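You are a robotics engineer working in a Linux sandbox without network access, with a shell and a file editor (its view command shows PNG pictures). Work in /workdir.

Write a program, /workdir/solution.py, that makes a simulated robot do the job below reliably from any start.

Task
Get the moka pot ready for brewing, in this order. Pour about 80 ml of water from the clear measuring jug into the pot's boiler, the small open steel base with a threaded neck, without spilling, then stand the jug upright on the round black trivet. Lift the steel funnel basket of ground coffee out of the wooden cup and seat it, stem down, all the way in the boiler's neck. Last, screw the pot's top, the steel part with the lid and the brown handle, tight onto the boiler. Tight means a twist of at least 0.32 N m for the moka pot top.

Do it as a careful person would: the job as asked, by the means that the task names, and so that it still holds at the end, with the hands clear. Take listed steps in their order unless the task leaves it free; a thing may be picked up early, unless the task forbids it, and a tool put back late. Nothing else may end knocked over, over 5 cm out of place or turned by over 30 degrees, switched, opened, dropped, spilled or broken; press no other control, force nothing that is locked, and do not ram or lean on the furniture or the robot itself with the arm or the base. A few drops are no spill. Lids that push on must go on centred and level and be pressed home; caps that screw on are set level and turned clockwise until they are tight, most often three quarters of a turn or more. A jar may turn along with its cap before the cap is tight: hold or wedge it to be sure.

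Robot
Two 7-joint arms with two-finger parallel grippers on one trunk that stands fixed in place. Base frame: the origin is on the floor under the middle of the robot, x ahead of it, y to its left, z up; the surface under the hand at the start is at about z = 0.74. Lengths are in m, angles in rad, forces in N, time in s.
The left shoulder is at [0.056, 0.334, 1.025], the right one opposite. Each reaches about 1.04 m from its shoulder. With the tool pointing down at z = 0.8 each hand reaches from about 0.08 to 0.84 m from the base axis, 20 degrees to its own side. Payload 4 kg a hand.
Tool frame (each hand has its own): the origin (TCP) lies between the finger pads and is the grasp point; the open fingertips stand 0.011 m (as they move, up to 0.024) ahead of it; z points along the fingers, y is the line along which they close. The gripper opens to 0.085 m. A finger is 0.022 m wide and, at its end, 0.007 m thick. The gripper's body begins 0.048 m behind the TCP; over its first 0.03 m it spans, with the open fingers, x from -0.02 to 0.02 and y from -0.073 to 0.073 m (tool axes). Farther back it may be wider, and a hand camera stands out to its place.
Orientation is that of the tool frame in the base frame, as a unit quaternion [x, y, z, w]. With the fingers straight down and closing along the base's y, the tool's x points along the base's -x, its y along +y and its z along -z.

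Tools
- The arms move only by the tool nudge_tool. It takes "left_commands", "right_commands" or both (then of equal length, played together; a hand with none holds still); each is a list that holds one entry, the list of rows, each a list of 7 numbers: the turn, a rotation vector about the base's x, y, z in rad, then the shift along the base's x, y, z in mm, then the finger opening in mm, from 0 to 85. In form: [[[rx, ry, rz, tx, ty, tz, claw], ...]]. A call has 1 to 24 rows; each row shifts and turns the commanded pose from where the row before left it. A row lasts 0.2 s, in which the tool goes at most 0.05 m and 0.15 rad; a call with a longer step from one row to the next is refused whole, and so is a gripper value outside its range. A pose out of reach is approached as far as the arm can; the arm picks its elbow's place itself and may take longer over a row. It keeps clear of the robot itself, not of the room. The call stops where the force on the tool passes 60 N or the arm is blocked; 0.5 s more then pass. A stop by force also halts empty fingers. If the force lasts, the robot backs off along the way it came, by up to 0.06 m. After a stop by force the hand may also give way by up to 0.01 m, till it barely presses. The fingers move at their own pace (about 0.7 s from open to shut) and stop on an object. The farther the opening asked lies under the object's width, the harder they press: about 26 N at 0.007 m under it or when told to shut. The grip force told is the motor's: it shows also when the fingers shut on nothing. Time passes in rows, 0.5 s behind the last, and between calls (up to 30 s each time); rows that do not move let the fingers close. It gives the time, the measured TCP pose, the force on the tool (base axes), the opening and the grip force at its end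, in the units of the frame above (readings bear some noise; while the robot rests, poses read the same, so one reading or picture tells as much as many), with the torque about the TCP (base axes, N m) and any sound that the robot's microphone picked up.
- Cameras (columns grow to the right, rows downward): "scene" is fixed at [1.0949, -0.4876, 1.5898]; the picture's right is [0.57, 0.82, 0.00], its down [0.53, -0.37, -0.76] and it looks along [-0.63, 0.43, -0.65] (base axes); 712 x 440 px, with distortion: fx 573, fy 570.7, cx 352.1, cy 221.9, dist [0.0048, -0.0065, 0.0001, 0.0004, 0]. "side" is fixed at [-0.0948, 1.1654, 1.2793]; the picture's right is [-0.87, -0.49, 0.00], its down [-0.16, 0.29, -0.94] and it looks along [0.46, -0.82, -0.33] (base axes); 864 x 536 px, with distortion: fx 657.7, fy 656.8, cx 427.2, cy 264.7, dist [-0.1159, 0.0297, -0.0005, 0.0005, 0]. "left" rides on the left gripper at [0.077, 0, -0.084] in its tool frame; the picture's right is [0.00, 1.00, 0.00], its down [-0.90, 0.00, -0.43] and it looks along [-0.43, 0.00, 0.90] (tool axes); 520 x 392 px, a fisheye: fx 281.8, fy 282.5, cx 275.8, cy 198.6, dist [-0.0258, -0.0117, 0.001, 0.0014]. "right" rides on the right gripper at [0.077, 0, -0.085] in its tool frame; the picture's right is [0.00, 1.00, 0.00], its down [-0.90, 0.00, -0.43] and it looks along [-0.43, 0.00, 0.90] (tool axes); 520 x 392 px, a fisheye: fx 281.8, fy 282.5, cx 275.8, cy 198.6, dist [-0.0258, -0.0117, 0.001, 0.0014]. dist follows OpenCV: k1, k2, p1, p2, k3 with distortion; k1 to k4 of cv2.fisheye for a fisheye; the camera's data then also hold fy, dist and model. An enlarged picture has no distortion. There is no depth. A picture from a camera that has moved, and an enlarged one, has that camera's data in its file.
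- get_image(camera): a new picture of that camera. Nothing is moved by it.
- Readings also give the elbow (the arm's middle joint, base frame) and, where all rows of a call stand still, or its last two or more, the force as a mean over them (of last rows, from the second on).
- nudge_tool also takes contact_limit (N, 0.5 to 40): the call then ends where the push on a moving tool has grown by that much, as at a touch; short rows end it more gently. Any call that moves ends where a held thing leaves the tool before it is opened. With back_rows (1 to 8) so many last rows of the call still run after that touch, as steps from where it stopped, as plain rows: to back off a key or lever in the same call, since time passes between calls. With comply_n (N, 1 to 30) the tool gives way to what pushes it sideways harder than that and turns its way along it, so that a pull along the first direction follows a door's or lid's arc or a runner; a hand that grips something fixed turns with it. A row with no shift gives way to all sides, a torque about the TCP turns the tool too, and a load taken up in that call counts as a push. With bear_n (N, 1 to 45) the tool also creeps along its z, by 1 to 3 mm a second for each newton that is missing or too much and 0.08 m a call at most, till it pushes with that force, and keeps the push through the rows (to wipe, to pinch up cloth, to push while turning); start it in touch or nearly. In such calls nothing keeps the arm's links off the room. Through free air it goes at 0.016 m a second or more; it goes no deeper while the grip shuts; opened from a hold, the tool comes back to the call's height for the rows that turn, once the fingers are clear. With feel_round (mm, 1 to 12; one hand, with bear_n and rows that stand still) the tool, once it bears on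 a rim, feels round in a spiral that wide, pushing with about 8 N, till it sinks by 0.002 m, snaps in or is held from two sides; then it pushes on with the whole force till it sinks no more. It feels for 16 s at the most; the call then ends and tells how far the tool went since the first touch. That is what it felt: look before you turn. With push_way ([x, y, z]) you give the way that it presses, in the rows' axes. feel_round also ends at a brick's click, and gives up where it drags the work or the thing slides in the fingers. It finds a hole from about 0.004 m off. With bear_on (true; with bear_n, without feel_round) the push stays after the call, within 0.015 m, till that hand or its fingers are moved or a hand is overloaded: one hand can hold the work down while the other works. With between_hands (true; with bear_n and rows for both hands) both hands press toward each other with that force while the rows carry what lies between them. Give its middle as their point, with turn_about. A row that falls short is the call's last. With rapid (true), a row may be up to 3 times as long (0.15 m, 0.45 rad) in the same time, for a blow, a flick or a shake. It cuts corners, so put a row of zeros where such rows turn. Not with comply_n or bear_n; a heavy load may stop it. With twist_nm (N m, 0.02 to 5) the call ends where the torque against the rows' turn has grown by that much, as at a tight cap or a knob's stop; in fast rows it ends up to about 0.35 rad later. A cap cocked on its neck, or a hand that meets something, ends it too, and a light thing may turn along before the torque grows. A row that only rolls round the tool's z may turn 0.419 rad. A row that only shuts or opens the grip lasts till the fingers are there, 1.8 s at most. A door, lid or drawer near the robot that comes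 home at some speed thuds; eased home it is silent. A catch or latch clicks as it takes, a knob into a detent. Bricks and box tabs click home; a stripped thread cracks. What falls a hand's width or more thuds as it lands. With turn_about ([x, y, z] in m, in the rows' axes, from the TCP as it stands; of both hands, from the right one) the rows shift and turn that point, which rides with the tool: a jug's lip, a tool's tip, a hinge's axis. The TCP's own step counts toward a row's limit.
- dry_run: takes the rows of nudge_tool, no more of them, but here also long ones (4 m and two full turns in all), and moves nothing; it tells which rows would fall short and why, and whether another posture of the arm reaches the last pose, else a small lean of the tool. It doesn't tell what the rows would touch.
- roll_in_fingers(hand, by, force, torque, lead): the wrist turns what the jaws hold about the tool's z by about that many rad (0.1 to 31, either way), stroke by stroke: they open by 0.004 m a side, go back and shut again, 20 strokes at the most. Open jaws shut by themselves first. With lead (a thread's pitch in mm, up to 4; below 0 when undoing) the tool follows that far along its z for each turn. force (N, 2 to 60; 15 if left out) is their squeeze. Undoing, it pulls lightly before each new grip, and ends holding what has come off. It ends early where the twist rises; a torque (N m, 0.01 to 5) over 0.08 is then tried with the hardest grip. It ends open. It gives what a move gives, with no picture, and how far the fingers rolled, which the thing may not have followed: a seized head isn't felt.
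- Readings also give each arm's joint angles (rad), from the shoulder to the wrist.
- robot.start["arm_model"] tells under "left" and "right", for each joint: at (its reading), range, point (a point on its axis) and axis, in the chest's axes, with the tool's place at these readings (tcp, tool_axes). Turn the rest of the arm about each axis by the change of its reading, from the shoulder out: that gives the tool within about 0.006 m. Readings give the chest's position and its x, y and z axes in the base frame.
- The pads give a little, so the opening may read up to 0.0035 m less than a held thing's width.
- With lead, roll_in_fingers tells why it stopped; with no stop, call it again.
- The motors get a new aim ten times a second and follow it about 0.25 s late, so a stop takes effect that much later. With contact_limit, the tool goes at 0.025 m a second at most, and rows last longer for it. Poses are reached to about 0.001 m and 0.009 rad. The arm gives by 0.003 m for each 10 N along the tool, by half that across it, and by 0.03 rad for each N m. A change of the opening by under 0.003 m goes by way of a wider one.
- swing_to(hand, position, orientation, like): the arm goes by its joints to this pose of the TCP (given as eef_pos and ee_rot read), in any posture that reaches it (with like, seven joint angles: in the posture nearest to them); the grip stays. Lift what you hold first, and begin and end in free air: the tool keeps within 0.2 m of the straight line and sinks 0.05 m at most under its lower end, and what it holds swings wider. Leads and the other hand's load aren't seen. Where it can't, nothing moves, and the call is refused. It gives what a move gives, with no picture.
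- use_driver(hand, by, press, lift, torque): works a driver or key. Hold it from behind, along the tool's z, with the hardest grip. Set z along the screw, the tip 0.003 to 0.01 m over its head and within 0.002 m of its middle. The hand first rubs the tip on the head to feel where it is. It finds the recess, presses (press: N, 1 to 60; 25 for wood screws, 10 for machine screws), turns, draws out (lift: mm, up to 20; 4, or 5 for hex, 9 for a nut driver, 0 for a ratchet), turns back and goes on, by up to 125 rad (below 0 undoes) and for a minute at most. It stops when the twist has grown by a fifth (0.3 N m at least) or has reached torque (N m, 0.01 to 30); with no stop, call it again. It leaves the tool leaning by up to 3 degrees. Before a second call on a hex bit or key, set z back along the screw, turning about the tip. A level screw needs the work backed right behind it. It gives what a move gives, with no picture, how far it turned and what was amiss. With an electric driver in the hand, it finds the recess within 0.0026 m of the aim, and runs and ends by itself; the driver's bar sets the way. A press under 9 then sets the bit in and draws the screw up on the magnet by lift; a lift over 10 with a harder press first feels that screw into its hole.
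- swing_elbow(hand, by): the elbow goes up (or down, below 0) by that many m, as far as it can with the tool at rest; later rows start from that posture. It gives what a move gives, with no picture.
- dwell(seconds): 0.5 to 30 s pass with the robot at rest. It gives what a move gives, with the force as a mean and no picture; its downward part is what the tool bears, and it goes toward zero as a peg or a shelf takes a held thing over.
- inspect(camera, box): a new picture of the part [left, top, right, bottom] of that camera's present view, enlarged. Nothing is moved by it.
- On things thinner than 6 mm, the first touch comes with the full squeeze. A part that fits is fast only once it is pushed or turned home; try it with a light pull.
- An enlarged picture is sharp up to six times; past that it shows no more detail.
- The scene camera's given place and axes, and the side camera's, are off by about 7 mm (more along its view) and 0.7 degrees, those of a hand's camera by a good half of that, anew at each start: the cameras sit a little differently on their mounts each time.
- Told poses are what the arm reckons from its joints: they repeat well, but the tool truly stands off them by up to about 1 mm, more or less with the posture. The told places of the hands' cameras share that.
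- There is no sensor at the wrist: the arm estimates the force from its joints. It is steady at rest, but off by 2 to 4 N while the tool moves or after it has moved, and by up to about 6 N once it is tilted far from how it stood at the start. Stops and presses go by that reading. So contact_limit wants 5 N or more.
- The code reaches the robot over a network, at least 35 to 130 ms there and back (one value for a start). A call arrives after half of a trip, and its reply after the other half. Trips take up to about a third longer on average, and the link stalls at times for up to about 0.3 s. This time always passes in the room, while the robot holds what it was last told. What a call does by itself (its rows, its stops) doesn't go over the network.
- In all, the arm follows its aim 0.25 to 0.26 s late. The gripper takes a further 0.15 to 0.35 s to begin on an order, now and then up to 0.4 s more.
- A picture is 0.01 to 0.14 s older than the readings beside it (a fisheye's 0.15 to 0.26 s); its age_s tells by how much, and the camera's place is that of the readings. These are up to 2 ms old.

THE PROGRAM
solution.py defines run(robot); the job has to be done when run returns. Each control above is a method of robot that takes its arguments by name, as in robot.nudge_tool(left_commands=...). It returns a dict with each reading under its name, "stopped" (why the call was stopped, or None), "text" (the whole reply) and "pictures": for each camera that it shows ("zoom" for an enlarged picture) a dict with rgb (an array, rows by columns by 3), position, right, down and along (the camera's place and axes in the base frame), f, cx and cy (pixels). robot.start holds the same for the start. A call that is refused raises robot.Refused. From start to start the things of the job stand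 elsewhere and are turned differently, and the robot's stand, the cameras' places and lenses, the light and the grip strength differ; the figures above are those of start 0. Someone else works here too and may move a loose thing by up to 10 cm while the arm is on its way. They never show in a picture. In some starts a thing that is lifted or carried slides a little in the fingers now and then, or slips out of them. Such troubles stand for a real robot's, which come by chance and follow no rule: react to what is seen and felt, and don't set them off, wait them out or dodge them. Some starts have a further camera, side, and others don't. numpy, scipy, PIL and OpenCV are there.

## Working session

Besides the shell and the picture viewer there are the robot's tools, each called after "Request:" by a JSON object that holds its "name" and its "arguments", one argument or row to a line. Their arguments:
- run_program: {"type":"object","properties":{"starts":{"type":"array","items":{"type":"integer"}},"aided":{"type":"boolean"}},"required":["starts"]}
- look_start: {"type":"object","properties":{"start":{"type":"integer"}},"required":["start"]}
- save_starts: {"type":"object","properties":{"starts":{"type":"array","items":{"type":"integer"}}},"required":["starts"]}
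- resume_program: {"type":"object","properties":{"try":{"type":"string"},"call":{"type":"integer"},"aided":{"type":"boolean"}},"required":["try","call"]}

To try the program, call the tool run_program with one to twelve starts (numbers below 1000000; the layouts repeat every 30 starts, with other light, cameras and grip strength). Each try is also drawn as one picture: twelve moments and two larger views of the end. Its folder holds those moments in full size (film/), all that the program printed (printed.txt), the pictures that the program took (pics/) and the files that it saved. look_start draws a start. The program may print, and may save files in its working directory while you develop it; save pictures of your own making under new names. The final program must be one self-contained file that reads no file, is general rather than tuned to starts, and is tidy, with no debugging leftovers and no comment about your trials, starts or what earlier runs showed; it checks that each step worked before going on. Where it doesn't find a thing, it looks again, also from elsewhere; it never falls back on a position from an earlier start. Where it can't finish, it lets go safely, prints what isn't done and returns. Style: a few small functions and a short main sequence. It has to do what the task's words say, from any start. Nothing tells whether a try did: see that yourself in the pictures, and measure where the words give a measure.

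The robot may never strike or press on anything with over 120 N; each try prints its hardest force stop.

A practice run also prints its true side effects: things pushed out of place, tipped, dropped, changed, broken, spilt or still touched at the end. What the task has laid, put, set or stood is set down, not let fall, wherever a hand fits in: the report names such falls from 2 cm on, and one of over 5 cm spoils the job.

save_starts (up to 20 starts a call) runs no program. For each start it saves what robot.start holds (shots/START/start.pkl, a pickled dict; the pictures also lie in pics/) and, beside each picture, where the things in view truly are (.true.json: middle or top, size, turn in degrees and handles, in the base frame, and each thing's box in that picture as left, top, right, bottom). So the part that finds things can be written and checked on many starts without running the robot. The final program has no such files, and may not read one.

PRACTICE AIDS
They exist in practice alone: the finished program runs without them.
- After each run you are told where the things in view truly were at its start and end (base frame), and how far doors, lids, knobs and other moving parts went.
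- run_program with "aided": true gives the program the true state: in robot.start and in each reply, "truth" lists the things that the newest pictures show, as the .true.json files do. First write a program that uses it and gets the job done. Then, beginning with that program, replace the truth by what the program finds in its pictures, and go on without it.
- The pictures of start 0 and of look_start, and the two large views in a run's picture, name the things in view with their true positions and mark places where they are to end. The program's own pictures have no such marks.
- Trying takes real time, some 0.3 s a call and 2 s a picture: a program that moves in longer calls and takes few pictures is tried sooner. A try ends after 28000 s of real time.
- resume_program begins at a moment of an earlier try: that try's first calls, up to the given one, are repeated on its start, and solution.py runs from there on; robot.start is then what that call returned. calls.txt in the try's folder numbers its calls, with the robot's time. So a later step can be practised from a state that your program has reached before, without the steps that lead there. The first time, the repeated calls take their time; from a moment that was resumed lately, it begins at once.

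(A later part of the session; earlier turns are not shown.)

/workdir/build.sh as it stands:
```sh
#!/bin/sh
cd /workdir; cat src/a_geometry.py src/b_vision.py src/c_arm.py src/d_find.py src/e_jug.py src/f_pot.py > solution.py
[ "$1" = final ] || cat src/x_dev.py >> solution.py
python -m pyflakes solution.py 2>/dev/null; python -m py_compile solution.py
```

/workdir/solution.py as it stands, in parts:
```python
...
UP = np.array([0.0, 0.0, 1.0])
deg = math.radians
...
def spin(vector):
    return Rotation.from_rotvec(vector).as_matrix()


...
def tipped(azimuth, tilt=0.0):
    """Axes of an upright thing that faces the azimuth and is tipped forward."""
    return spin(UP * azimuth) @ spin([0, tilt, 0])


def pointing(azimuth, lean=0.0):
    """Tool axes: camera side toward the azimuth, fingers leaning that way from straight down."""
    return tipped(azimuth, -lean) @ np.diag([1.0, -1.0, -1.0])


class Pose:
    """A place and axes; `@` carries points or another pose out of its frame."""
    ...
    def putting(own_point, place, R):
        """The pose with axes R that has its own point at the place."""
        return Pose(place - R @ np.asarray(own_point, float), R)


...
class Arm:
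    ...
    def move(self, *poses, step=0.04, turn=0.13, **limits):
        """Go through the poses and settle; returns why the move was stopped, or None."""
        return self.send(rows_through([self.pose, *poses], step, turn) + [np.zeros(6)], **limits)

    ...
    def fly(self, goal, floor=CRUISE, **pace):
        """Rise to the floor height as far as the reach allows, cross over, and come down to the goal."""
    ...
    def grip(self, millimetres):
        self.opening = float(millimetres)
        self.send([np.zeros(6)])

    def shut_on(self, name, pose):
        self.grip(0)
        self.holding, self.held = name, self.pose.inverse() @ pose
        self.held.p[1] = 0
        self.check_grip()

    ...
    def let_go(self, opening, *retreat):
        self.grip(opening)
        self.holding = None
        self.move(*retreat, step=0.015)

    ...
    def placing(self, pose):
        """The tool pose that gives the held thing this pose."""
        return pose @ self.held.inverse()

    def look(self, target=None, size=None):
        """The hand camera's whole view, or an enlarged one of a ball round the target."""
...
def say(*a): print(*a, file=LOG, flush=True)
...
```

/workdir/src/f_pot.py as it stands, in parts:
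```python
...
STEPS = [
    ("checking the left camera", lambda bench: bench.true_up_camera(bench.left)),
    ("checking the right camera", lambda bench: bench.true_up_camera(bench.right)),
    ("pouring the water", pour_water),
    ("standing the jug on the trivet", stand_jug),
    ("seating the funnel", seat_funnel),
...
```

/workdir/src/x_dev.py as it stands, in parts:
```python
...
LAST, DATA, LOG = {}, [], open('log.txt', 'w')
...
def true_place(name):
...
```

Request:
{"name": "run_program", "arguments": {
  "starts": [70,95,100,125,130,155,160,185,190,215,220,245],
  "aided": true
}}

```text
start 70: the program ran to its end; ended at 71 s after 42 calls; force stops 0; side effects: none; picture: runs/033_start70/film.png
truly, at the start (base frame, m): measuring jug middle [0.355, -0.396, 0.812], turned 47.0 degrees; moka boiler middle [0.269, -0.08, 0.771], turned 167.0 degrees; trivet top [0.486, 0.391, 0.754], turned 107.0 degrees; coffee funnel basket middle [0.742, 0.054, 0.8], turned -33.0 degrees; moka boiler neck top [0.272, -0.081, 0.746], turned -66.0 degrees; moka pot lid middle [0.53, -0.2, 0.836], turned to -0.0 degrees (shut 0.0, open 112.0); moka pot top middle [0.53, -0.181, 0.787], turned -90.0 degrees; steel measuring spoon middle [0.537, -0.382, 0.743], turned 75.0 degrees; jar lid middle [0.731, 0.158, 0.863], turned 8.0 degrees; tall tumbler middle [0.71, -0.36, 0.798], turned -90.0 degrees; espresso cup middle [0.68, -0.47, 0.768], turned -120.0 degrees; coffee bean jar middle [0.731, 0.158, 0.805], turned 8.0 degrees; teaspoon middle [0.595, -0.49, 0.747], turned -80.0 degrees; trivet middle [0.486, 0.391, 0.747], turned 107.0 degrees
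truly, at the end (base frame, m): measuring jug middle [0.355, -0.396, 0.812], turned 47.0 degrees; moka boiler middle [0.269, -0.08, 0.771], turned 167.0 degrees; trivet top [0.486, 0.391, 0.754], turned 107.0 degrees; coffee funnel basket middle [0.742, 0.054, 0.8], turned -33.0 degrees; moka boiler neck top [0.272, -0.081, 0.746], turned -66.0 degrees; moka pot lid middle [0.528, -0.208, 0.836], turned to -0.0 degrees (shut 0.0, open 112.0); moka pot top middle [0.529, -0.189, 0.787], turned -91.0 degrees; steel measuring spoon middle [0.537, -0.382, 0.743], turned 75.0 degrees; tall tumbler middle [0.71, -0.36, 0.798], turned -90.0 degrees; espresso cup middle [0.68, -0.47, 0.768], turned -120.0 degrees; teaspoon middle [0.595, -0.49, 0.747], turned -80.0 degrees; wooden grounds cup middle [0.737, 0.051, 0.778], turned -70.0 degrees; striped tea towel middle [0.784, 0.029, 0.741], its own corners [[0.493, 0.096, 0.741], [0.64, -0.231, 0.741], [1.084, -0.029, 0.741], [0.8, 0.152, 0.741]], 92% lying open; jar lid middle [0.731, 0.158, 0.863], turned 8.0 degrees; battery milk frother middle [0.525, -0.599, 0.753], turned -90.0 degrees; frother switch middle [0.525, -0.61, 0.769], slid to 0.0 (shut 0.0, open 0.008)
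truly, parts that move: moka pot lid turns from 0 (shut) to 112 (open) degrees: -0 at the start, -0 to -0 on the way, -0 at the end; frother switch slides from 0 (shut) to 8 (open) mm: 0 at the start, 0 to 0 on the way, 0 at the end

start 95: the program ran to its end; ended at 72 s after 42 calls; force stops 0; side effects: none; picture: runs/033_start95/film.png
truly, at the start (base frame, m): measuring jug middle [0.32, -0.549, 0.812], turned 177.0 degrees; moka boiler middle [0.428, 0.003, 0.771], turned -12.0 degrees; trivet top [0.362, 0.47, 0.754], turned -165.0 degrees; coffee funnel basket middle [0.742, 0.054, 0.8], turned -33.0 degrees; moka boiler neck top [0.425, 0.004, 0.746], turned 114.0 degrees; jar lid middle [0.731, 0.158, 0.863], turned 8.0 degrees; moka pot lid middle [0.53, -0.2, 0.836], turned to -0.0 degrees (shut 0.0, open 112.0); moka pot top middle [0.53, -0.181, 0.787], turned -90.0 degrees; coffee bean jar middle [0.731, 0.158, 0.805], turned 8.0 degrees; trivet middle [0.362, 0.47, 0.747], turned -165.0 degrees; wooden grounds cup middle [0.737, 0.051, 0.778], turned -70.0 degrees; steel measuring spoon middle [0.537, -0.382, 0.743], turned 75.0 degrees
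truly, at the end (base frame, m): measuring jug middle [0.32, -0.549, 0.812], turned 177.0 degrees; moka boiler middle [0.428, 0.003, 0.771], turned -12.0 degrees; trivet top [0.362, 0.47, 0.754], turned -165.0 degrees; coffee funnel basket middle [0.742, 0.054, 0.8], turned -33.0 degrees; moka boiler neck top [0.425, 0.004, 0.746], turned 114.0 degrees; moka pot lid middle [0.53, -0.208, 0.836], turned to -0.0 degrees (shut 0.0, open 112.0); moka pot top middle [0.53, -0.189, 0.787], turned -91.0 degrees; steel measuring spoon middle [0.537, -0.382, 0.743], turned 75.0 degrees; tall tumbler middle [0.71, -0.36, 0.798], turned -90.0 degrees; jar lid middle [0.731, 0.158, 0.863], turned 8.0 degrees; espresso cup middle [0.68, -0.47, 0.768], turned -120.0 degrees; teaspoon middle [0.595, -0.49, 0.747], turned -80.0 degrees; wooden grounds cup middle [0.737, 0.051, 0.778], turned -70.0 degrees; striped tea towel middle [0.784, 0.029, 0.741], its own corners [[0.493, 0.096, 0.741], [0.64, -0.231, 0.741], [1.084, -0.029, 0.741], [0.8, 0.152, 0.741]], 92% lying open; coffee bean jar middle [0.731, 0.158, 0.805], turned 8.0 degrees; battery milk frother middle [0.525, -0.599, 0.753], turned -90.0 degrees
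truly, parts that move: moka pot lid turns from 0 (shut) to 112 (open) degrees: -0 at the start, -0 to -0 on the way, -0 at the end

start 100: the program ran to its end; ended at 74 s after 42 calls; force stops 0; side effects: none; picture: runs/033_start100/film.png
truly, at the start (base frame, m): measuring jug middle [0.355, -0.396, 0.812], turned 47.0 degrees; moka boiler middle [0.269, -0.08, 0.771], turned 167.0 degrees; trivet top [0.486, 0.391, 0.754], turned 107.0 degrees; coffee funnel basket middle [0.742, 0.054, 0.8], turned -33.0 degrees; moka boiler neck top [0.272, -0.081, 0.746], turned -66.0 degrees; moka pot lid middle [0.53, -0.2, 0.836], turned to -0.0 degrees (shut 0.0, open 112.0); moka pot top middle [0.53, -0.181, 0.787], turned -90.0 degrees; steel measuring spoon middle [0.537, -0.382, 0.743], turned 75.0 degrees; jar lid middle [0.731, 0.158, 0.863], turned 8.0 degrees; tall tumbler middle [0.71, -0.36, 0.798], turned -90.0 degrees; espresso cup middle [0.68, -0.47, 0.768], turned -120.0 degrees; coffee bean jar middle [0.731, 0.158, 0.805], turned 8.0 degrees; teaspoon middle [0.595, -0.49, 0.747], turned -80.0 degrees; trivet middle [0.486, 0.391, 0.747], turned 107.0 degrees; wooden grounds cup middle [0.737, 0.051, 0.778], turned -70.0 degrees; battery milk frother middle [0.525, -0.599, 0.753], turned -90.0 degrees
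truly, at the end (base frame, m): measuring jug middle [0.355, -0.396, 0.812], turned 47.0 degrees; moka boiler middle [0.269, -0.08, 0.771], turned 167.0 degrees; trivet top [0.486, 0.391, 0.754], turned 107.0 degrees; coffee funnel basket middle [0.742, 0.054, 0.8], turned -33.0 degrees; moka boiler neck top [0.272, -0.081, 0.746], turned -66.0 degrees; moka pot lid middle [0.528, -0.214, 0.836], turned to -0.0 degrees (shut 0.0, open 112.0); moka pot top middle [0.528, -0.195, 0.787], turned -89.0 degrees; steel measuring spoon middle [0.537, -0.382, 0.743], turned 75.0 degrees; tall tumbler middle [0.71, -0.36, 0.798], turned -90.0 degrees; espresso cup middle [0.68, -0.47, 0.768], turned -120.0 degrees; teaspoon middle [0.595, -0.49, 0.747], turned -80.0 degrees; jar lid middle [0.731, 0.158, 0.863], turned 8.0 degrees; wooden grounds cup middle [0.737, 0.051, 0.778], turned -70.0 degrees; striped tea towel middle [0.784, 0.029, 0.741], its own corners [[0.493, 0.096, 0.741], [0.64, -0.231, 0.741], [1.084, -0.029, 0.741], [0.8, 0.152, 0.741]], 92% lying open; coffee bean jar middle [0.731, 0.158, 0.805], turned 8.0 degrees; battery milk frother middle [0.525, -0.599, 0.753], turned -90.0 degrees
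truly, parts that move: moka pot lid turns from 0 (shut) to 112 (open) degrees: -0 at the start, -0 to -0 on the way, -0 at the end

start 125: the program ran to its end; ended at 72 s after 42 calls; force stops 0; side effects: none; picture: runs/033_start125/film.png
truly, at the start (base frame, m): measuring jug middle [0.32, -0.549, 0.812], turned 177.0 degrees; moka boiler middle [0.428, 0.003, 0.771], turned -12.0 degrees; trivet top [0.362, 0.47, 0.754], turned -165.0 degrees; coffee funnel basket middle [0.742, 0.054, 0.8], turned -33.0 degrees; moka boiler neck top [0.425, 0.004, 0.746], turned 114.0 degrees; moka pot lid middle [0.53, -0.2, 0.836], turned to -0.0 degrees (shut 0.0, open 112.0); moka pot top middle [0.53, -0.181, 0.787], turned -90.0 degrees; steel measuring spoon middle [0.537, -0.382, 0.743], turned 75.0 degrees; jar lid middle [0.731, 0.158, 0.863], turned 8.0 degrees
truly, at the end (base frame, m): measuring jug middle [0.32, -0.549, 0.812], turned 177.0 degrees; moka boiler middle [0.428, 0.003, 0.771], turned -12.0 degrees; trivet top [0.362, 0.47, 0.754], turned -165.0 degrees; coffee funnel basket middle [0.742, 0.054, 0.8], turned -33.0 degrees; moka boiler neck top [0.425, 0.004, 0.746], turned 114.0 degrees; moka pot lid middle [0.531, -0.206, 0.836], turned to -0.0 degrees (shut 0.0, open 112.0); moka pot top middle [0.531, -0.187, 0.787], turned -89.0 degrees; steel measuring spoon middle [0.537, -0.382, 0.743], turned 75.0 degrees; tall tumbler middle [0.71, -0.36, 0.798], turned -90.0 degrees; espresso cup middle [0.68, -0.47, 0.768], turned -120.0 degrees; teaspoon middle [0.595, -0.49, 0.747], turned -80.0 degrees; wooden grounds cup middle [0.737, 0.051, 0.778], turned -70.0 degrees; striped tea towel middle [0.784, 0.029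, 0.741], its own corners [[0.493, 0.097, 0.741], [0.64, -0.231, 0.741], [1.084, -0.028, 0.741], [0.8, 0.152, 0.741]], 92% lying open; jar lid middle [0.731, 0.158, 0.863], turned 8.0 degrees; battery milk frother middle [0.525, -0.599, 0.753], turned -90.0 degrees; frother switch middle [0.525, -0.61, 0.769], slid to 0.0 (shut 0.0, open 0.008)
truly, parts that move: moka pot lid turns from 0 (shut) to 112 (open) degrees: -0 at the start, -0 to -0 on the way, -0 at the end; frother switch slides from 0 (shut) to 8 (open) mm: 0 at the start, 0 to 0 on the way, 0 at the end

start 130: the program ran to its end; ended at 39 s after 22 calls; force stops 0; side effects: none; picture: runs/033_start130/film.png
truly, at the start (base frame, m): measuring jug middle [0.355, -0.396, 0.812], turned 47.0 degrees; moka boiler middle [0.269, -0.08, 0.771], turned 167.0 degrees; trivet top [0.486, 0.391, 0.754], turned 107.0 degrees; coffee funnel basket middle [0.742, 0.054, 0.8], turned -33.0 degrees; moka boiler neck top [0.272, -0.081, 0.746], turned -66.0 degrees; moka pot lid middle [0.53, -0.2, 0.836], turned to -0.0 degrees (shut 0.0, open 112.0); moka pot top middle [0.53, -0.181, 0.787], turned -90.0 degrees; steel measuring spoon middle [0.537, -0.382, 0.743], turned 75.0 degrees; jar lid middle [0.731, 0.158, 0.863], turned 8.0 degrees; tall tumbler middle [0.71, -0.36, 0.798], turned -90.0 degrees; espresso cup middle [0.68, -0.47, 0.768], turned -120.0 degrees; teaspoon middle [0.595, -0.49, 0.747], turned -80.0 degrees; coffee bean jar middle [0.731, 0.158, 0.805], turned 8.0 degrees; battery milk frother middle [0.525, -0.599, 0.753], turned -90.0 degrees; frother switch middle [0.525, -0.61, 0.769], slid to 0.0 (shut 0.0, open 0.008); wooden grounds cup middle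 [0.737, 0.051, 0.778], turned -70.0 degrees
truly, at the end (base frame, m): measuring jug middle [0.355, -0.396, 0.812], turned 47.0 degrees; moka boiler middle [0.269, -0.08, 0.771], turned 167.0 degrees; trivet top [0.486, 0.391, 0.754], turned 107.0 degrees; coffee funnel basket middle [0.742, 0.054, 0.8], turned -33.0 degrees; moka boiler neck top [0.272, -0.081, 0.746], turned -66.0 degrees; moka pot lid middle [0.543, -0.193, 0.84], turned to -0.0 degrees (shut 0.0, open 112.0); moka pot top middle [0.539, -0.2, 0.788], turned -86.0 degrees; steel measuring spoon middle [0.537, -0.382, 0.743], turned 75.0 degrees; tall tumbler middle [0.71, -0.36, 0.798], turned -90.0 degrees; espresso cup middle [0.68, -0.47, 0.768], turned -120.0 degrees; wooden grounds cup middle [0.737, 0.051, 0.778], turned -70.0 degrees; teaspoon middle [0.595, -0.49, 0.747], turned -80.0 degrees; jar lid middle [0.731, 0.158, 0.863], turned 8.0 degrees; striped tea towel middle [0.784, 0.029, 0.741], its own corners [[0.493, 0.096, 0.741], [0.64, -0.231, 0.741], [1.084, -0.029, 0.741], [0.8, 0.152, 0.741]], 92% lying open; coffee bean jar middle [0.731, 0.158, 0.805], turned 8.0 degrees; battery milk frother middle [0.525, -0.599, 0.753], turned -90.0 degrees
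truly, parts that move: moka pot lid turns from 0 (shut) to 112 (open) degrees: -0 at the start, -0 to -0 on the way, -0 at the end; frother switch slides from 0 (shut) to 8 (open) mm: 0 at the start, 0 to 0 on the way, 0 at the end

start 155: the program ran to its end; ended at 76 s after 42 calls; force stops 0; side effects: none; picture: runs/033_start155/film.png
truly, at the start (base frame, m): measuring jug middle [0.32, -0.549, 0.812], turned 177.0 degrees; moka boiler middle [0.428, 0.003, 0.771], turned -12.0 degrees; trivet top [0.362, 0.47, 0.754], turned -165.0 degrees; coffee funnel basket middle [0.742, 0.054, 0.8], turned -33.0 degrees; moka boiler neck top [0.425, 0.004, 0.746], turned 114.0 degrees; moka pot lid middle [0.53, -0.2, 0.836], turned to -0.0 degrees (shut 0.0, open 112.0); jar lid middle [0.731, 0.158, 0.863], turned 8.0 degrees; moka pot top middle [0.53, -0.181, 0.787], turned -90.0 degrees; coffee bean jar middle [0.731, 0.158, 0.805], turned 8.0 degrees; steel measuring spoon middle [0.537, -0.382, 0.743], turned 75.0 degrees; wooden grounds cup middle [0.737, 0.051, 0.778], turned -70.0 degrees
truly, at the end (base frame, m): measuring jug middle [0.32, -0.549, 0.812], turned 177.0 degrees; moka boiler middle [0.428, 0.003, 0.771], turned -12.0 degrees; trivet top [0.362, 0.47, 0.754], turned -165.0 degrees; coffee funnel basket middle [0.742, 0.054, 0.8], turned -33.0 degrees; moka boiler neck top [0.425, 0.004, 0.746], turned 114.0 degrees; moka pot lid middle [0.537, -0.211, 0.836], turned to -0.0 degrees (shut 0.0, open 112.0); moka pot top middle [0.537, -0.192, 0.787], turned -90.0 degrees; steel measuring spoon middle [0.537, -0.382, 0.743], turned 75.0 degrees; tall tumbler middle [0.71, -0.36, 0.798], turned -90.0 degrees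; espresso cup middle [0.68, -0.47, 0.768], turned -120.0 degrees; teaspoon middle [0.595, -0.49, 0.747], turned -80.0 degrees; wooden grounds cup middle [0.737, 0.051, 0.778], turned -70.0 degrees; jar lid middle [0.731, 0.158, 0.863], turned 8.0 degrees; striped tea towel middle [0.784, 0.029, 0.741], its own corners [[0.493, 0.097, 0.741], [0.64, -0.231, 0.741], [1.084, -0.028, 0.741], [0.8, 0.152, 0.741]], 92% lying open; battery milk frother middle [0.525, -0.599, 0.753], turned -90.0 degrees; frother switch middle [0.525, -0.61, 0.769], slid to 0.0 (shut 0.0, open 0.008)
truly, parts that move: moka pot lid turns from 0 (shut) to 112 (open) degrees: -0 at the start, -0 to -0 on the way, -0 at the end; frother switch slides from 0 (shut) to 8 (open) mm: 0 at the start, 0 to 0 on the way, 0 at the end

start 160: the program ran to its end; ended at 72 s after 42 calls; force stops 0; side effects: none; picture: runs/033_start160/film.png
truly, at the start (base frame, m): measuring jug middle [0.355, -0.396, 0.812], turned 47.0 degrees; moka boiler middle [0.269, -0.08, 0.771], turned 167.0 degrees; trivet top [0.486, 0.391, 0.754], turned 107.0 degrees; coffee funnel basket middle [0.742, 0.054, 0.8], turned -33.0 degrees; moka boiler neck top [0.272, -0.081, 0.746], turned -66.0 degrees; moka pot lid middle [0.53, -0.2, 0.836], turned to -0.0 degrees (shut 0.0, open 112.0); jar lid middle [0.731, 0.158, 0.863], turned 8.0 degrees; moka pot top middle [0.53, -0.181, 0.787], turned -90.0 degrees; trivet middle [0.486, 0.391, 0.747], turned 107.0 degrees; coffee bean jar middle [0.731, 0.158, 0.805], turned 8.0 degrees; wooden grounds cup middle [0.737, 0.051, 0.778], turned -70.0 degrees; steel measuring spoon middle [0.537, -0.382, 0.743], turned 75.0 degrees
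truly, at the end (base frame, m): measuring jug middle [0.355, -0.396, 0.812], turned 47.0 degrees; moka boiler middle [0.269, -0.08, 0.771], turned 167.0 degrees; trivet top [0.486, 0.391, 0.754], turned 107.0 degrees; coffee funnel basket middle [0.742, 0.054, 0.8], turned -33.0 degrees; moka boiler neck top [0.272, -0.081, 0.746], turned -66.0 degrees; moka pot lid middle [0.528, -0.208, 0.836], turned to -0.0 degrees (shut 0.0, open 112.0); moka pot top middle [0.528, -0.189, 0.787], turned -91.0 degrees; steel measuring spoon middle [0.537, -0.382, 0.743], turned 75.0 degrees; tall tumbler middle [0.71, -0.36, 0.798], turned -90.0 degrees; espresso cup middle [0.68, -0.47, 0.768], turned -120.0 degrees; teaspoon middle [0.595, -0.49, 0.747], turned -80.0 degrees; wooden grounds cup middle [0.737, 0.051, 0.778], turned -70.0 degrees; jar lid middle [0.731, 0.158, 0.863], turned 8.0 degrees; striped tea towel middle [0.784, 0.029, 0.741], its own corners [[0.493, 0.096, 0.741], [0.64, -0.231, 0.741], [1.084, -0.029, 0.741], [0.8, 0.152, 0.741]], 92% lying open; trivet middle [0.486, 0.391, 0.747], turned 107.0 degrees; coffee bean jar middle [0.731, 0.158, 0.805], turned 8.0 degrees
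truly, parts that move: moka pot lid turns from 0 (shut) to 112 (open) degrees: -0 at the start, -0 to -0 on the way, -0 at the end

start 185: the program ran to its end; ended at 71 s after 42 calls; force stops 0; side effects: none; picture: runs/033_start185/film.png
truly, at the start (base frame, m): measuring jug middle [0.32, -0.549, 0.812], turned 177.0 degrees; moka boiler middle [0.428, 0.003, 0.771], turned -12.0 degrees; trivet top [0.362, 0.47, 0.754], turned -165.0 degrees; coffee funnel basket middle [0.742, 0.054, 0.8], turned -33.0 degrees; moka boiler neck top [0.425, 0.004, 0.746], turned 114.0 degrees; moka pot lid middle [0.53, -0.2, 0.836], turned to -0.0 degrees (shut 0.0, open 112.0); moka pot top middle [0.53, -0.181, 0.787], turned -90.0 degrees; steel measuring spoon middle [0.537, -0.382, 0.743], turned 75.0 degrees; jar lid middle [0.731, 0.158, 0.863], turned 8.0 degrees; tall tumbler middle [0.71, -0.36, 0.798], turned -90.0 degrees; coffee bean jar middle [0.731, 0.158, 0.805], turned 8.0 degrees; espresso cup middle [0.68, -0.47, 0.768], turned -120.0 degrees; teaspoon middle [0.595, -0.49, 0.747], turned -80.0 degrees; wooden grounds cup middle [0.737, 0.051, 0.778], turned -70.0 degrees; trivet middle [0.362, 0.47, 0.747], turned -165.0 degrees
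truly, at the end (base frame, m): measuring jug middle [0.32, -0.549, 0.812], turned 177.0 degrees; moka boiler middle [0.428, 0.003, 0.771], turned -12.0 degrees; trivet top [0.362, 0.47, 0.754], turned -165.0 degrees; coffee funnel basket middle [0.742, 0.054, 0.8], turned -33.0 degrees; moka boiler neck top [0.425, 0.004, 0.746], turned 114.0 degrees; moka pot lid middle [0.528, -0.207, 0.836], turned to -0.0 degrees (shut 0.0, open 112.0); moka pot top middle [0.528, -0.188, 0.787], turned -91.0 degrees; steel measuring spoon middle [0.537, -0.382, 0.743], turned 75.0 degrees; tall tumbler middle [0.71, -0.36, 0.798], turned -90.0 degrees; espresso cup middle [0.68, -0.47, 0.768], turned -120.0 degrees; teaspoon middle [0.595, -0.49, 0.747], turned -80.0 degrees; wooden grounds cup middle [0.737, 0.051, 0.778], turned -70.0 degrees; jar lid middle [0.731, 0.158, 0.863], turned 8.0 degrees; striped tea towel middle [0.784, 0.029, 0.741], its own corners [[0.493, 0.096, 0.741], [0.64, -0.231, 0.741], [1.084, -0.029, 0.741], [0.8, 0.152, 0.741]], 92% lying open; battery milk frother middle [0.525, -0.599, 0.753], turned -90.0 degrees; coffee bean jar middle [0.731, 0.158, 0.805], turned 8.0 degrees
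truly, parts that move: moka pot lid turns from 0 (shut) to 112 (open) degrees: -0 at the start, -0 to -0 on the way, -0 at the end; frother switch slides from 0 (shut) to 8 (open) mm: 0 at the start, 0 to 0 on the way, 0 at the end

start 190: the program ran to its end; ended at 71 s after 42 calls; force stops 0; side effects: none; picture: runs/033_start190/film.png
truly, at the start (base frame, m): measuring jug middle [0.355, -0.396, 0.812], turned 47.0 degrees; moka boiler middle [0.269, -0.08, 0.771], turned 167.0 degrees; trivet top [0.486, 0.391, 0.754], turned 107.0 degrees; coffee funnel basket middle [0.742, 0.054, 0.8], turned -33.0 degrees; moka boiler neck top [0.272, -0.081, 0.746], turned -66.0 degrees; moka pot lid middle [0.53, -0.2, 0.836], turned to -0.0 degrees (shut 0.0, open 112.0); moka pot top middle [0.53, -0.181, 0.787], turned -90.0 degrees; jar lid middle [0.731, 0.158, 0.863], turned 8.0 degrees; steel measuring spoon middle [0.537, -0.382, 0.743], turned 75.0 degrees; tall tumbler middle [0.71, -0.36, 0.798], turned -90.0 degrees; coffee bean jar middle [0.731, 0.158, 0.805], turned 8.0 degrees; wooden grounds cup middle [0.737, 0.051, 0.778], turned -70.0 degrees; espresso cup middle [0.68, -0.47, 0.768], turned -120.0 degrees; teaspoon middle [0.595, -0.49, 0.747], turned -80.0 degrees
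truly, at the end (base frame, m): measuring jug middle [0.355, -0.396, 0.812], turned 47.0 degrees; moka boiler middle [0.269, -0.08, 0.771], turned 167.0 degrees; trivet top [0.486, 0.391, 0.754], turned 107.0 degrees; coffee funnel basket middle [0.742, 0.054, 0.8], turned -33.0 degrees; moka boiler neck top [0.272, -0.081, 0.746], turned -66.0 degrees; moka pot lid middle [0.532, -0.206, 0.836], turned to -0.0 degrees (shut 0.0, open 112.0); moka pot top middle [0.532, -0.187, 0.787], turned -90.0 degrees; steel measuring spoon middle [0.537, -0.382, 0.743], turned 75.0 degrees; tall tumbler middle [0.71, -0.36, 0.798], turned -90.0 degrees; espresso cup middle [0.68, -0.47, 0.768], turned -120.0 degrees; teaspoon middle [0.595, -0.49, 0.747], turned -80.0 degrees; wooden grounds cup middle [0.737, 0.051, 0.778], turned -70.0 degrees; jar lid middle [0.731, 0.158, 0.863], turned 8.0 degrees; striped tea towel middle [0.784, 0.029, 0.741], its own corners [[0.493, 0.096, 0.741], [0.64, -0.231, 0.741], [1.084, -0.029, 0.741], [0.8, 0.152, 0.741]], 92% lying open; battery milk frother middle [0.525, -0.599, 0.753], turned -90.0 degrees; coffee bean jar middle [0.731, 0.158, 0.805], turned 8.0 degrees
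truly, parts that move: moka pot lid turns from 0 (shut) to 112 (open) degrees: -0 at the start, -0 to -0 on the way, -0 at the end; frother switch slides from 0 (shut) to 8 (open) mm: 0 at the start, 0 to 0 on the way, 0 at the end

start 215: the program ran to its end; ended at 74 s after 42 calls; force stops 0; side effects: none; picture: runs/033_start215/film.png
truly, at the start (base frame, m): measuring jug middle [0.32, -0.549, 0.812], turned 177.0 degrees; moka boiler middle [0.428, 0.003, 0.771], turned -12.0 degrees; trivet top [0.362, 0.47, 0.754], turned -165.0 degrees; coffee funnel basket middle [0.742, 0.054, 0.8], turned -33.0 degrees; moka boiler neck top [0.425, 0.004, 0.746], turned 114.0 degrees; moka pot lid middle [0.53, -0.2, 0.836], turned to -0.0 degrees (shut 0.0, open 112.0); moka pot top middle [0.53, -0.181, 0.787], turned -90.0 degrees; steel measuring spoon middle [0.537, -0.382, 0.743], turned 75.0 degrees; jar lid middle [0.731, 0.158, 0.863], turned 8.0 degrees; tall tumbler middle [0.71, -0.36, 0.798], turned -90.0 degrees
truly, at the end (base frame, m): measuring jug middle [0.32, -0.549, 0.812], turned 177.0 degrees; moka boiler middle [0.428, 0.003, 0.771], turned -12.0 degrees; trivet top [0.362, 0.47, 0.754], turned -165.0 degrees; coffee funnel basket middle [0.742, 0.054, 0.8], turned -33.0 degrees; moka boiler neck top [0.425, 0.004, 0.746], turned 114.0 degrees; moka pot lid middle [0.531, -0.21, 0.836], turned to -0.0 degrees (shut 0.0, open 112.0); moka pot top middle [0.531, -0.191, 0.787], turned -90.0 degrees; steel measuring spoon middle [0.537, -0.382, 0.743], turned 75.0 degrees; tall tumbler middle [0.71, -0.36, 0.798], turned -90.0 degrees; espresso cup middle [0.68, -0.47, 0.768], turned -120.0 degrees; teaspoon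 middle [0.595, -0.49, 0.747], turned -80.0 degrees; wooden grounds cup middle [0.737, 0.051, 0.778], turned -70.0 degrees; striped tea towel middle [0.784, 0.029, 0.741], its own corners [[0.493, 0.096, 0.741], [0.64, -0.231, 0.741], [1.084, -0.029, 0.741], [0.8, 0.152, 0.741]], 92% lying open; jar lid middle [0.731, 0.158, 0.863], turned 8.0 degrees; battery milk frother middle [0.525, -0.599, 0.753], turned -90.0 degrees; frother switch middle [0.525, -0.61, 0.769], slid to 0.0 (shut 0.0, open 0.008)
truly, parts that move: moka pot lid turns from 0 (shut) to 112 (open) degrees: -0 at the start, -0 to -0 on the way, -0 at the end; frother switch slides from 0 (shut) to 8 (open) mm: 0 at the start, 0 to 0 on the way, 0 at the end

start 220: the program ran to its end; ended at 73 s after 42 calls; force stops 0; side effects: none; picture: runs/033_start220/film.png
truly, at the start (base frame, m): measuring jug middle [0.355, -0.396, 0.812], turned 47.0 degrees; moka boiler middle [0.269, -0.08, 0.771], turned 167.0 degrees; trivet top [0.486, 0.391, 0.754], turned 107.0 degrees; coffee funnel basket middle [0.742, 0.054, 0.8], turned -33.0 degrees; moka boiler neck top [0.272, -0.081, 0.746], turned -66.0 degrees; moka pot lid middle [0.53, -0.2, 0.836], turned to -0.0 degrees (shut 0.0, open 112.0); moka pot top middle [0.53, -0.181, 0.787], turned -90.0 degrees; steel measuring spoon middle [0.537, -0.382, 0.743], turned 75.0 degrees; jar lid middle [0.731, 0.158, 0.863], turned 8.0 degrees; tall tumbler middle [0.71, -0.36, 0.798], turned -90.0 degrees; trivet middle [0.486, 0.391, 0.747], turned 107.0 degrees; coffee bean jar middle [0.731, 0.158, 0.805], turned 8.0 degrees; espresso cup middle [0.68, -0.47, 0.768], turned -120.0 degrees; teaspoon middle [0.595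, -0.49, 0.747], turned -80.0 degrees
truly, at the end (base frame, m): measuring jug middle [0.355, -0.396, 0.812], turned 47.0 degrees; moka boiler middle [0.269, -0.08, 0.771], turned 167.0 degrees; trivet top [0.486, 0.391, 0.754], turned 107.0 degrees; coffee funnel basket middle [0.742, 0.054, 0.8], turned -33.0 degrees; moka boiler neck top [0.272, -0.081, 0.746], turned -66.0 degrees; moka pot lid middle [0.531, -0.208, 0.836], turned to -0.0 degrees (shut 0.0, open 112.0); moka pot top middle [0.531, -0.189, 0.787], turned -90.0 degrees; steel measuring spoon middle [0.537, -0.382, 0.743], turned 75.0 degrees; tall tumbler middle [0.71, -0.36, 0.798], turned -90.0 degrees; espresso cup middle [0.68, -0.47, 0.768], turned -120.0 degrees; teaspoon middle [0.595, -0.49, 0.747], turned -80.0 degrees; wooden grounds cup middle [0.737, 0.051, 0.778], turned -70.0 degrees; striped tea towel middle [0.784, 0.029, 0.741], its own corners [[0.493, 0.096, 0.741], [0.64, -0.231, 0.741], [1.084, -0.029, 0.741], [0.8, 0.152, 0.741]], 92% lying open; jar lid middle [0.731, 0.158, 0.863], turned 8.0 degrees; battery milk frother middle [0.525, -0.599, 0.753], turned -90.0 degrees; frother switch middle [0.525, -0.61, 0.769], slid to 0.0 (shut 0.0, open 0.008)
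truly, parts that move: moka pot lid turns from 0 (shut) to 112 (open) degrees: -0 at the start, -0 to -0 on the way, -0 at the end; frother switch slides from 0 (shut) to 8 (open) mm: 0 at the start, 0 to 0 on the way, 0 at the end

start 245: the program ran to its end; ended at 71 s after 42 calls; force stops 0; side effects: none; picture: runs/033_start245/film.png
truly, at the start (base frame, m): measuring jug middle [0.32, -0.549, 0.812], turned 177.0 degrees; moka boiler middle [0.428, 0.003, 0.771], turned -12.0 degrees; trivet top [0.362, 0.47, 0.754], turned -165.0 degrees; coffee funnel basket middle [0.742, 0.054, 0.8], turned -33.0 degrees; moka boiler neck top [0.425, 0.004, 0.746], turned 114.0 degrees; moka pot lid middle [0.53, -0.2, 0.836], turned to -0.0 degrees (shut 0.0, open 112.0); jar lid middle [0.731, 0.158, 0.863], turned 8.0 degrees; moka pot top middle [0.53, -0.181, 0.787], turned -90.0 degrees; coffee bean jar middle [0.731, 0.158, 0.805], turned 8.0 degrees; steel measuring spoon middle [0.537, -0.382, 0.743], turned 75.0 degrees; wooden grounds cup middle [0.737, 0.051, 0.778], turned -70.0 degrees; trivet middle [0.362, 0.47, 0.747], turned -165.0 degrees
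truly, at the end (base frame, m): measuring jug middle [0.32, -0.549, 0.812], turned 177.0 degrees; moka boiler middle [0.428, 0.003, 0.771], turned -12.0 degrees; trivet top [0.362, 0.47, 0.754], turned -165.0 degrees; coffee funnel basket middle [0.742, 0.054, 0.8], turned -33.0 degrees; moka boiler neck top [0.425, 0.004, 0.746], turned 114.0 degrees; moka pot lid middle [0.534, -0.206, 0.836], turned to -0.0 degrees (shut 0.0, open 112.0); moka pot top middle [0.534, -0.187, 0.787], turned -89.0 degrees; steel measuring spoon middle [0.537, -0.382, 0.743], turned 75.0 degrees; tall tumbler middle [0.71, -0.36, 0.798], turned -90.0 degrees; espresso cup middle [0.68, -0.47, 0.768], turned -120.0 degrees; teaspoon middle [0.595, -0.49, 0.747], turned -80.0 degrees; wooden grounds cup middle [0.737, 0.051, 0.778], turned -70.0 degrees; jar lid middle [0.731, 0.158, 0.863], turned 8.0 degrees; striped tea towel middle [0.784, 0.029, 0.741], its own corners [[0.493, 0.097, 0.741], [0.64, -0.231, 0.741], [1.084, -0.028, 0.741], [0.8, 0.152, 0.741]], 92% lying open; coffee bean jar middle [0.731, 0.158, 0.805], turned 8.0 degrees; battery milk frother middle [0.525, -0.599, 0.753], turned -90.0 degrees
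truly, parts that move: moka pot lid turns from 0 (shut) to 112 (open) degrees: -0 at the start, -0 to -0 on the way, -0 at the end
```

```bash
cd /workdir; for d in runs/033*; do echo -n "$d $(head -1 $d/log.txt | awk '{print $(NF-1), $NF}')"; sed 's/^\([a-z]\).*rel \[\(.*\)\] tilt \([0-9]*\).*/\2 \3 \1/' $d/log.txt | awk '{if ($5=="g") printf " | "; printf "%.0f/%s ", $3, $4} END {print ""}'; grep stopped $d/log.txt; done
```

```text
runs/033_start100 F 41.1 | -13/0 -13/0 -13/0 -11/4 -10/4 -10/4  | -14/0 -14/0 -14/0 -13/0 -14/0 -14/0  | -14/0 -14/0 -14/0 -13/0 -14/0 -13/0  | -14/0 -14/0 -14/0 -14/0 -14/0 -14/0 
runs/033_start125 F 32.0 | -14/0 -13/0 -14/0 -13/0 -14/0 -13/0  | -14/0 -14/0 -14/0 -14/0 -14/0 -14/0  | -14/0 -14/0 -13/0 -14/0 -14/0 -14/0  | -14/0 -14/0 -14/0 -14/0 -14/0 -15/0 
runs/033_start130 F 34.9 | -14/0 -14/0 -13/0 -13/0 -14/0 -14/0  | -14/0 -13/0 3/27 5/25 4/25 3/26 
runs/033_start155 F 40.9 | -14/0 -14/0 -14/0 -14/0 -13/0 -14/0  | -14/0 -14/0 -14/0 -14/0 -14/0 -14/1  | -14/0 -13/0 -13/0 -14/0 -14/0 -13/0  | -14/0 -13/0 -12/4 -12/4 -11/4 -11/4 
runs/033_start160 F 31.5 | -14/0 -14/0 -14/0 -13/0 -14/0 -13/0  | -14/0 -15/0 -15/0 -14/0 -15/0 -14/0  | -14/0 -15/0 -14/0 -14/0 -15/0 -14/0  | -14/0 -14/0 -14/0 -14/0 -14/1 -14/0 
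runs/033_start185 F 22.4 | -14/0 -14/0 -14/0 -14/0 -14/0 -14/0  | -14/0 -14/0 -14/0 -14/0 -14/0 -14/0  | -14/0 -14/0 -13/0 -13/0 -14/0 -14/0  | -14/0 -14/0 -14/0 -14/0 -14/0 -14/0 
runs/033_start190 F 25.9 | -13/0 -12/0 -13/1 -13/0 -13/0 -12/0  | -14/0 -14/0 -13/0 -14/0 -14/0 -13/0  | -14/0 -14/0 -14/0 -14/0 -14/0 -14/0  | -14/0 -14/0 -15/0 -14/1 -15/1 -14/0 
runs/033_start215 F 40.5 | -14/0 -14/0 -13/0 -14/0 -13/0 -13/0  | -14/0 -14/0 -14/0 -14/0 -14/0 -14/0  | -14/0 -14/0 -14/0 -14/0 -14/0 -15/0  | -14/0 -14/0 -15/0 -15/0 -15/0 -15/0 
runs/033_start220 F 34.4 | -14/0 -14/0 -14/0 -13/0 -13/0 -14/0  | -14/0 -14/0 -14/0 -14/0 -14/0 -15/0  | -14/0 -14/0 -14/0 -15/0 -14/0 -14/0  | -15/0 -15/0 -15/0 -15/0 -14/0 -14/0 
runs/033_start245 F 36.2 | -14/0 -13/0 -13/0 -14/0 -14/0 -14/0  | -14/0 -14/0 -13/0 -14/0 -13/0 -13/0  | -14/0 -13/0 -13/0 -14/0 -13/0 -14/0  | -14/0 -14/0 -14/0 -14/0 -14/0 -14/0 
runs/033_start70 F 41.3 | -14/0 -13/0 -13/0 -14/0 -13/0 -13/0  | -14/0 -14/0 -14/0 -14/0 -14/0 -13/0  | -13/0 -13/0 -13/0 -13/0 -13/0 -13/0  | -15/0 -15/0 -15/0 -15/0 -14/0 -14/0 
runs/033_start95 F 33.4 | -14/0 -13/0 -14/0 -13/0 -14/0 -13/0  | -14/0 -14/0 -14/0 -14/0 -14/0 -14/0  | -14/0 -14/0 -13/0 -14/0 -14/0 -13/0  | -15/0 -15/0 -14/0 -14/0 -14/0 -15/0 
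```

```bash
cd /workdir; cat > dev/with.sh <<'EOF'
#!/bin/sh
# with.sh <<EOF extra code : the dev build with extra code behind it
cd /workdir; ./build.sh; cat >> solution.py; python -m py_compile solution.py
EOF
chmod +x dev/with.sh; cp -r src src_v2
dev/with.sh <<'EOF'
def shots(bench):
    arm = bench.right
    arm.opening = 85.0
    def top(): return Pose(true_place('top'), tipped(deg(LAST['moka pot top']['yaw'] + 180)))
    for az, skew in ((0, 0), (180, 20)):
        t = top(); R = t.R @ pointing(deg(az + skew))
        arm.fly(Pose(t.p + UP * 0.05, R), floor=0.98)
        for tilt, depth in ((0, 18), (4, 15), (-4, 15), (8, 12), (-22, 2), (22, 2)):
            t = top()
            g = Pose.putting([0, 0, -depth / 1000], t.p, R @ spin([0, deg(tilt), 0]))
            arm.move(g, step=0.01); arm.grip(0)
            arm.look(t.p, 0.06); DATA[-1]['top'] = (top().p, top().R)
            arm.grip(85)
        arm.move(arm.pose + UP * 0.05)
    t = top(); R = t.R @ pointing(0)
    arm.fly(Pose(t.p + UP * 0.04, R), floor=0.98); arm.move(Pose(t.p - UP * 0.018, R), step=0.01); arm.shut_on('top', t)
    lean = Pose.putting([0.031, 0, -0.092], t @ [0.031, 0, -0.089], t.R @ tipped(0, deg(24)))
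    arm.move(arm.placing(lean), step=0.005, turn=0.05)
    arm.let_go(85, arm.pose + -0.06 * arm.pose.R[:, 2])
    say('leaning', LAST['moka pot top'], LAST['moka pot lid'])
    for az in (0, 90, 180, -90):
        for h, l in ((0.12, 0), (0.22, 15)):
            arm.fly(Pose(lean.p + UP * h, spin([0, deg(-l), 0]) @ pointing(deg(az))), floor=0.98)
            arm.look(lean.p, 0.085); DATA[-1]['lean'] = (lean.p, lean.R)
    say('leaning', LAST['moka pot top'], LAST['moka pot lid'])
STEPS[:] = [STEPS[1], ('shots', shots)]
EOF
```

```text
(no output)
```

Request:
{"name": "run_program", "arguments": {
  "starts": [70,95,6],
  "aided": true
}}

```text
start 70: the program ran to its end; ended at 223 s after 124 calls; force stops 0; side effects: none; picture: runs/034_start70/film.png
truly, at the start (base frame, m): measuring jug middle [0.355, -0.396, 0.812], turned 47.0 degrees; moka boiler middle [0.269, -0.08, 0.771], turned 167.0 degrees; trivet top [0.486, 0.391, 0.754], turned 107.0 degrees; coffee funnel basket middle [0.742, 0.054, 0.8], turned -33.0 degrees; moka boiler neck top [0.272, -0.081, 0.746], turned -66.0 degrees; moka pot lid middle [0.53, -0.2, 0.836], turned to -0.0 degrees (shut 0.0, open 112.0); moka pot top middle [0.53, -0.181, 0.787], turned -90.0 degrees; steel measuring spoon middle [0.537, -0.382, 0.743], turned 75.0 degrees; jar lid middle [0.731, 0.158, 0.863], turned 8.0 degrees; tall tumbler middle [0.71, -0.36, 0.798], turned -90.0 degrees; espresso cup middle [0.68, -0.47, 0.768], turned -120.0 degrees; coffee bean jar middle [0.731, 0.158, 0.805], turned 8.0 degrees; teaspoon middle [0.595, -0.49, 0.747], turned -80.0 degrees; trivet middle [0.486, 0.391, 0.747], turned 107.0 degrees
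truly, at the end (base frame, m): measuring jug middle [0.355, -0.396, 0.812], turned 47.0 degrees; moka boiler middle [0.269, -0.08, 0.771], turned 167.0 degrees; trivet top [0.486, 0.391, 0.754], turned 107.0 degrees; coffee funnel basket middle [0.742, 0.054, 0.8], turned -33.0 degrees; moka boiler neck top [0.272, -0.081, 0.746], turned -66.0 degrees; frother switch middle [0.525, -0.61, 0.769], slid to 0.0 (shut 0.0, open 0.008)
truly, parts that move: moka pot lid turns from 0 (shut) to 112 (open) degrees: -0 at the start, -0 to -0 on the way, -0 at the end; frother switch slides from 0 (shut) to 8 (open) mm: 0 at the start, 0 to 0 on the way, 0 at the end
The moka pot is ready.

start 95: the program ran to its end; ended at 226 s after 125 calls; force stops 0; side effects: none; picture: runs/034_start95/film.png
truly, at the start (base frame, m): measuring jug middle [0.32, -0.549, 0.812], turned 177.0 degrees; moka boiler middle [0.428, 0.003, 0.771], turned -12.0 degrees; trivet top [0.362, 0.47, 0.754], turned -165.0 degrees; coffee funnel basket middle [0.742, 0.054, 0.8], turned -33.0 degrees; moka boiler neck top [0.425, 0.004, 0.746], turned 114.0 degrees; jar lid middle [0.731, 0.158, 0.863], turned 8.0 degrees; moka pot lid middle [0.53, -0.2, 0.836], turned to -0.0 degrees (shut 0.0, open 112.0); moka pot top middle [0.53, -0.181, 0.787], turned -90.0 degrees; coffee bean jar middle [0.731, 0.158, 0.805], turned 8.0 degrees; trivet middle [0.362, 0.47, 0.747], turned -165.0 degrees; wooden grounds cup middle [0.737, 0.051, 0.778], turned -70.0 degrees; steel measuring spoon middle [0.537, -0.382, 0.743], turned 75.0 degrees
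truly, at the end (base frame, m): measuring jug middle [0.32, -0.549, 0.812], turned 177.0 degrees; moka boiler middle [0.428, 0.003, 0.771], turned -12.0 degrees; trivet top [0.362, 0.47, 0.754], turned -165.0 degrees; coffee funnel basket middle [0.742, 0.054, 0.8], turned -33.0 degrees; moka boiler neck top [0.425, 0.004, 0.746], turned 114.0 degrees; frother switch middle [0.525, -0.61, 0.769], slid to 0.0 (shut 0.0, open 0.008); trivet middle [0.362, 0.47, 0.747], turned -165.0 degrees
truly, parts that move: moka pot lid turns from 0 (shut) to 112 (open) degrees: -0 at the start, -0 to -0 on the way, -0 at the end; frother switch slides from 0 (shut) to 8 (open) mm: 0 at the start, 0 to 0 on the way, 0 at the end
The moka pot is ready.

start 6: the program ran to its end; ended at 224 s after 126 calls; force stops 0; side effects: none; picture: runs/034_start6/film.png
truly, at the start (base frame, m): measuring jug middle [0.409, -0.455, 0.812], turned -24.0 degrees; moka boiler middle [0.379, -0.085, 0.771], turned 106.0 degrees; trivet top [0.418, 0.17, 0.754], turned 85.0 degrees; coffee funnel basket middle [0.792, 0.104, 0.8], turned -33.0 degrees; moka boiler neck top [0.38, -0.088, 0.746], turned -127.0 degrees; moka pot lid middle [0.58, -0.15, 0.836], turned to -0.0 degrees (shut 0.0, open 112.0); moka pot top middle [0.58, -0.131, 0.787], turned -90.0 degrees; steel measuring spoon middle [0.587, -0.333, 0.743], turned 75.0 degrees; trivet middle [0.418, 0.17, 0.747], turned 85.0 degrees; tall tumbler middle [0.76, -0.31, 0.798], turned -90.0 degrees; teaspoon middle [0.645, -0.44, 0.747], turned -80.0 degrees; espresso cup middle [0.73, -0.42, 0.768], turned -120.0 degrees; battery milk frother middle [0.575, -0.549, 0.753], turned -90.0 degrees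; frother switch middle [0.575, -0.56, 0.769], slid to 0.0 (shut 0.0, open 0.008); jar lid middle [0.781, 0.208, 0.863], turned 8.0 degrees
truly, at the end (base frame, m): measuring jug middle [0.409, -0.455, 0.812], turned -24.0 degrees; moka boiler middle [0.379, -0.085, 0.771], turned 106.0 degrees; trivet top [0.418, 0.17, 0.754], turned 85.0 degrees; coffee funnel basket middle [0.792, 0.104, 0.8], turned -33.0 degrees; moka boiler neck top [0.38, -0.088, 0.746], turned -127.0 degrees
truly, parts that move: moka pot lid turns from 0 (shut) to 112 (open) degrees: -0 at the start, -0 to -0 on the way, -0 at the end; frother switch slides from 0 (shut) to 8 (open) mm: 0 at the start, 0 to 0 on the way, 0 at the end
The moka pot is ready.
```

```bash
cd /workdir; grep -h "leaning\|Setback\|STOP" runs/034*/log.txt | cut -c1-420; python dev/show.py 034_start70 7 222 shots
```

```text
[98] leaning {'name': 'moka pot top', 'centre': [0.579, -0.132, 0.787], 'size': [0.12, 0.081, 0.094], 'yaw': -90.0, 'tilt': 0, 'foot_top_z': [0.74, 0.834]} {'name': 'moka pot lid', 'centre': [0.579, -0.151, 0.836], 'handles': [[0.579, -0.151, 0.852]], 'moves': 'turns', 'axis': [-1.0, -0.01, 0.0], 'pivot': [0.579, -0.109, 0.832], 'now': -0.0, 'shut_open': [0.0, 112.0]}
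[123] leaning {'name': 'moka pot top', 'centre': [0.579, -0.132, 0.787], 'size': [0.12, 0.081, 0.094], 'yaw': -90.0, 'tilt': 0, 'foot_top_z': [0.74, 0.834]} {'name': 'moka pot lid', 'centre': [0.579, -0.151, 0.836], 'handles': [[0.579, -0.151, 0.852]], 'moves': 'turns', 'axis': [-1.0, -0.01, 0.0], 'pivot': [0.579, -0.109, 0.832], 'now': -0.0, 'shut_open': [0.0, 112.0]}
[96] leaning {'name': 'moka pot top', 'centre': [0.524, -0.181, 0.787], 'size': [0.12, 0.081, 0.094], 'yaw': -88.0, 'tilt': 0, 'foot_top_z': [0.74, 0.834]} {'name': 'moka pot lid', 'centre': [0.525, -0.201, 0.836], 'handles': [[0.525, -0.201, 0.852]], 'moves': 'turns', 'axis': [-1.0, -0.03, 0.0], 'pivot': [0.523, -0.159, 0.832], 'now': -0.0, 'shut_open': [0.0, 112.0]}
[121] leaning {'name': 'moka pot top', 'centre': [0.524, -0.181, 0.787], 'size': [0.12, 0.081, 0.094], 'yaw': -88.0, 'tilt': 0, 'foot_top_z': [0.74, 0.834]} {'name': 'moka pot lid', 'centre': [0.525, -0.201, 0.836], 'handles': [[0.525, -0.201, 0.852]], 'moves': 'turns', 'axis': [-1.0, -0.03, 0.0], 'pivot': [0.523, -0.159, 0.832], 'now': -0.0, 'shut_open': [0.0, 112.0]}
[97] leaning {'name': 'moka pot top', 'centre': [0.531, -0.181, 0.787], 'size': [0.12, 0.081, 0.094], 'yaw': -89.0, 'tilt': 0, 'foot_top_z': [0.74, 0.834]} {'name': 'moka pot lid', 'centre': [0.531, -0.2, 0.836], 'handles': [[0.531, -0.2, 0.852]], 'moves': 'turns', 'axis': [-1.0, -0.02, 0.0], 'pivot': [0.53, -0.158, 0.832], 'now': -0.0, 'shut_open': [0.0, 112.0]}
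[122] leaning {'name': 'moka pot top', 'centre': [0.531, -0.181, 0.787], 'size': [0.12, 0.081, 0.094], 'yaw': -89.0, 'tilt': 0, 'foot_top_z': [0.74, 0.834]} {'name': 'moka pot lid', 'centre': [0.531, -0.2, 0.836], 'handles': [[0.531, -0.2, 0.852]], 'moves': 'turns', 'axis': [-1.0, -0.02, 0.0], 'pivot': [0.53, -0.158, 0.832], 'now': -0.0, 'shut_open': [0.0, 112.0]}
20
```

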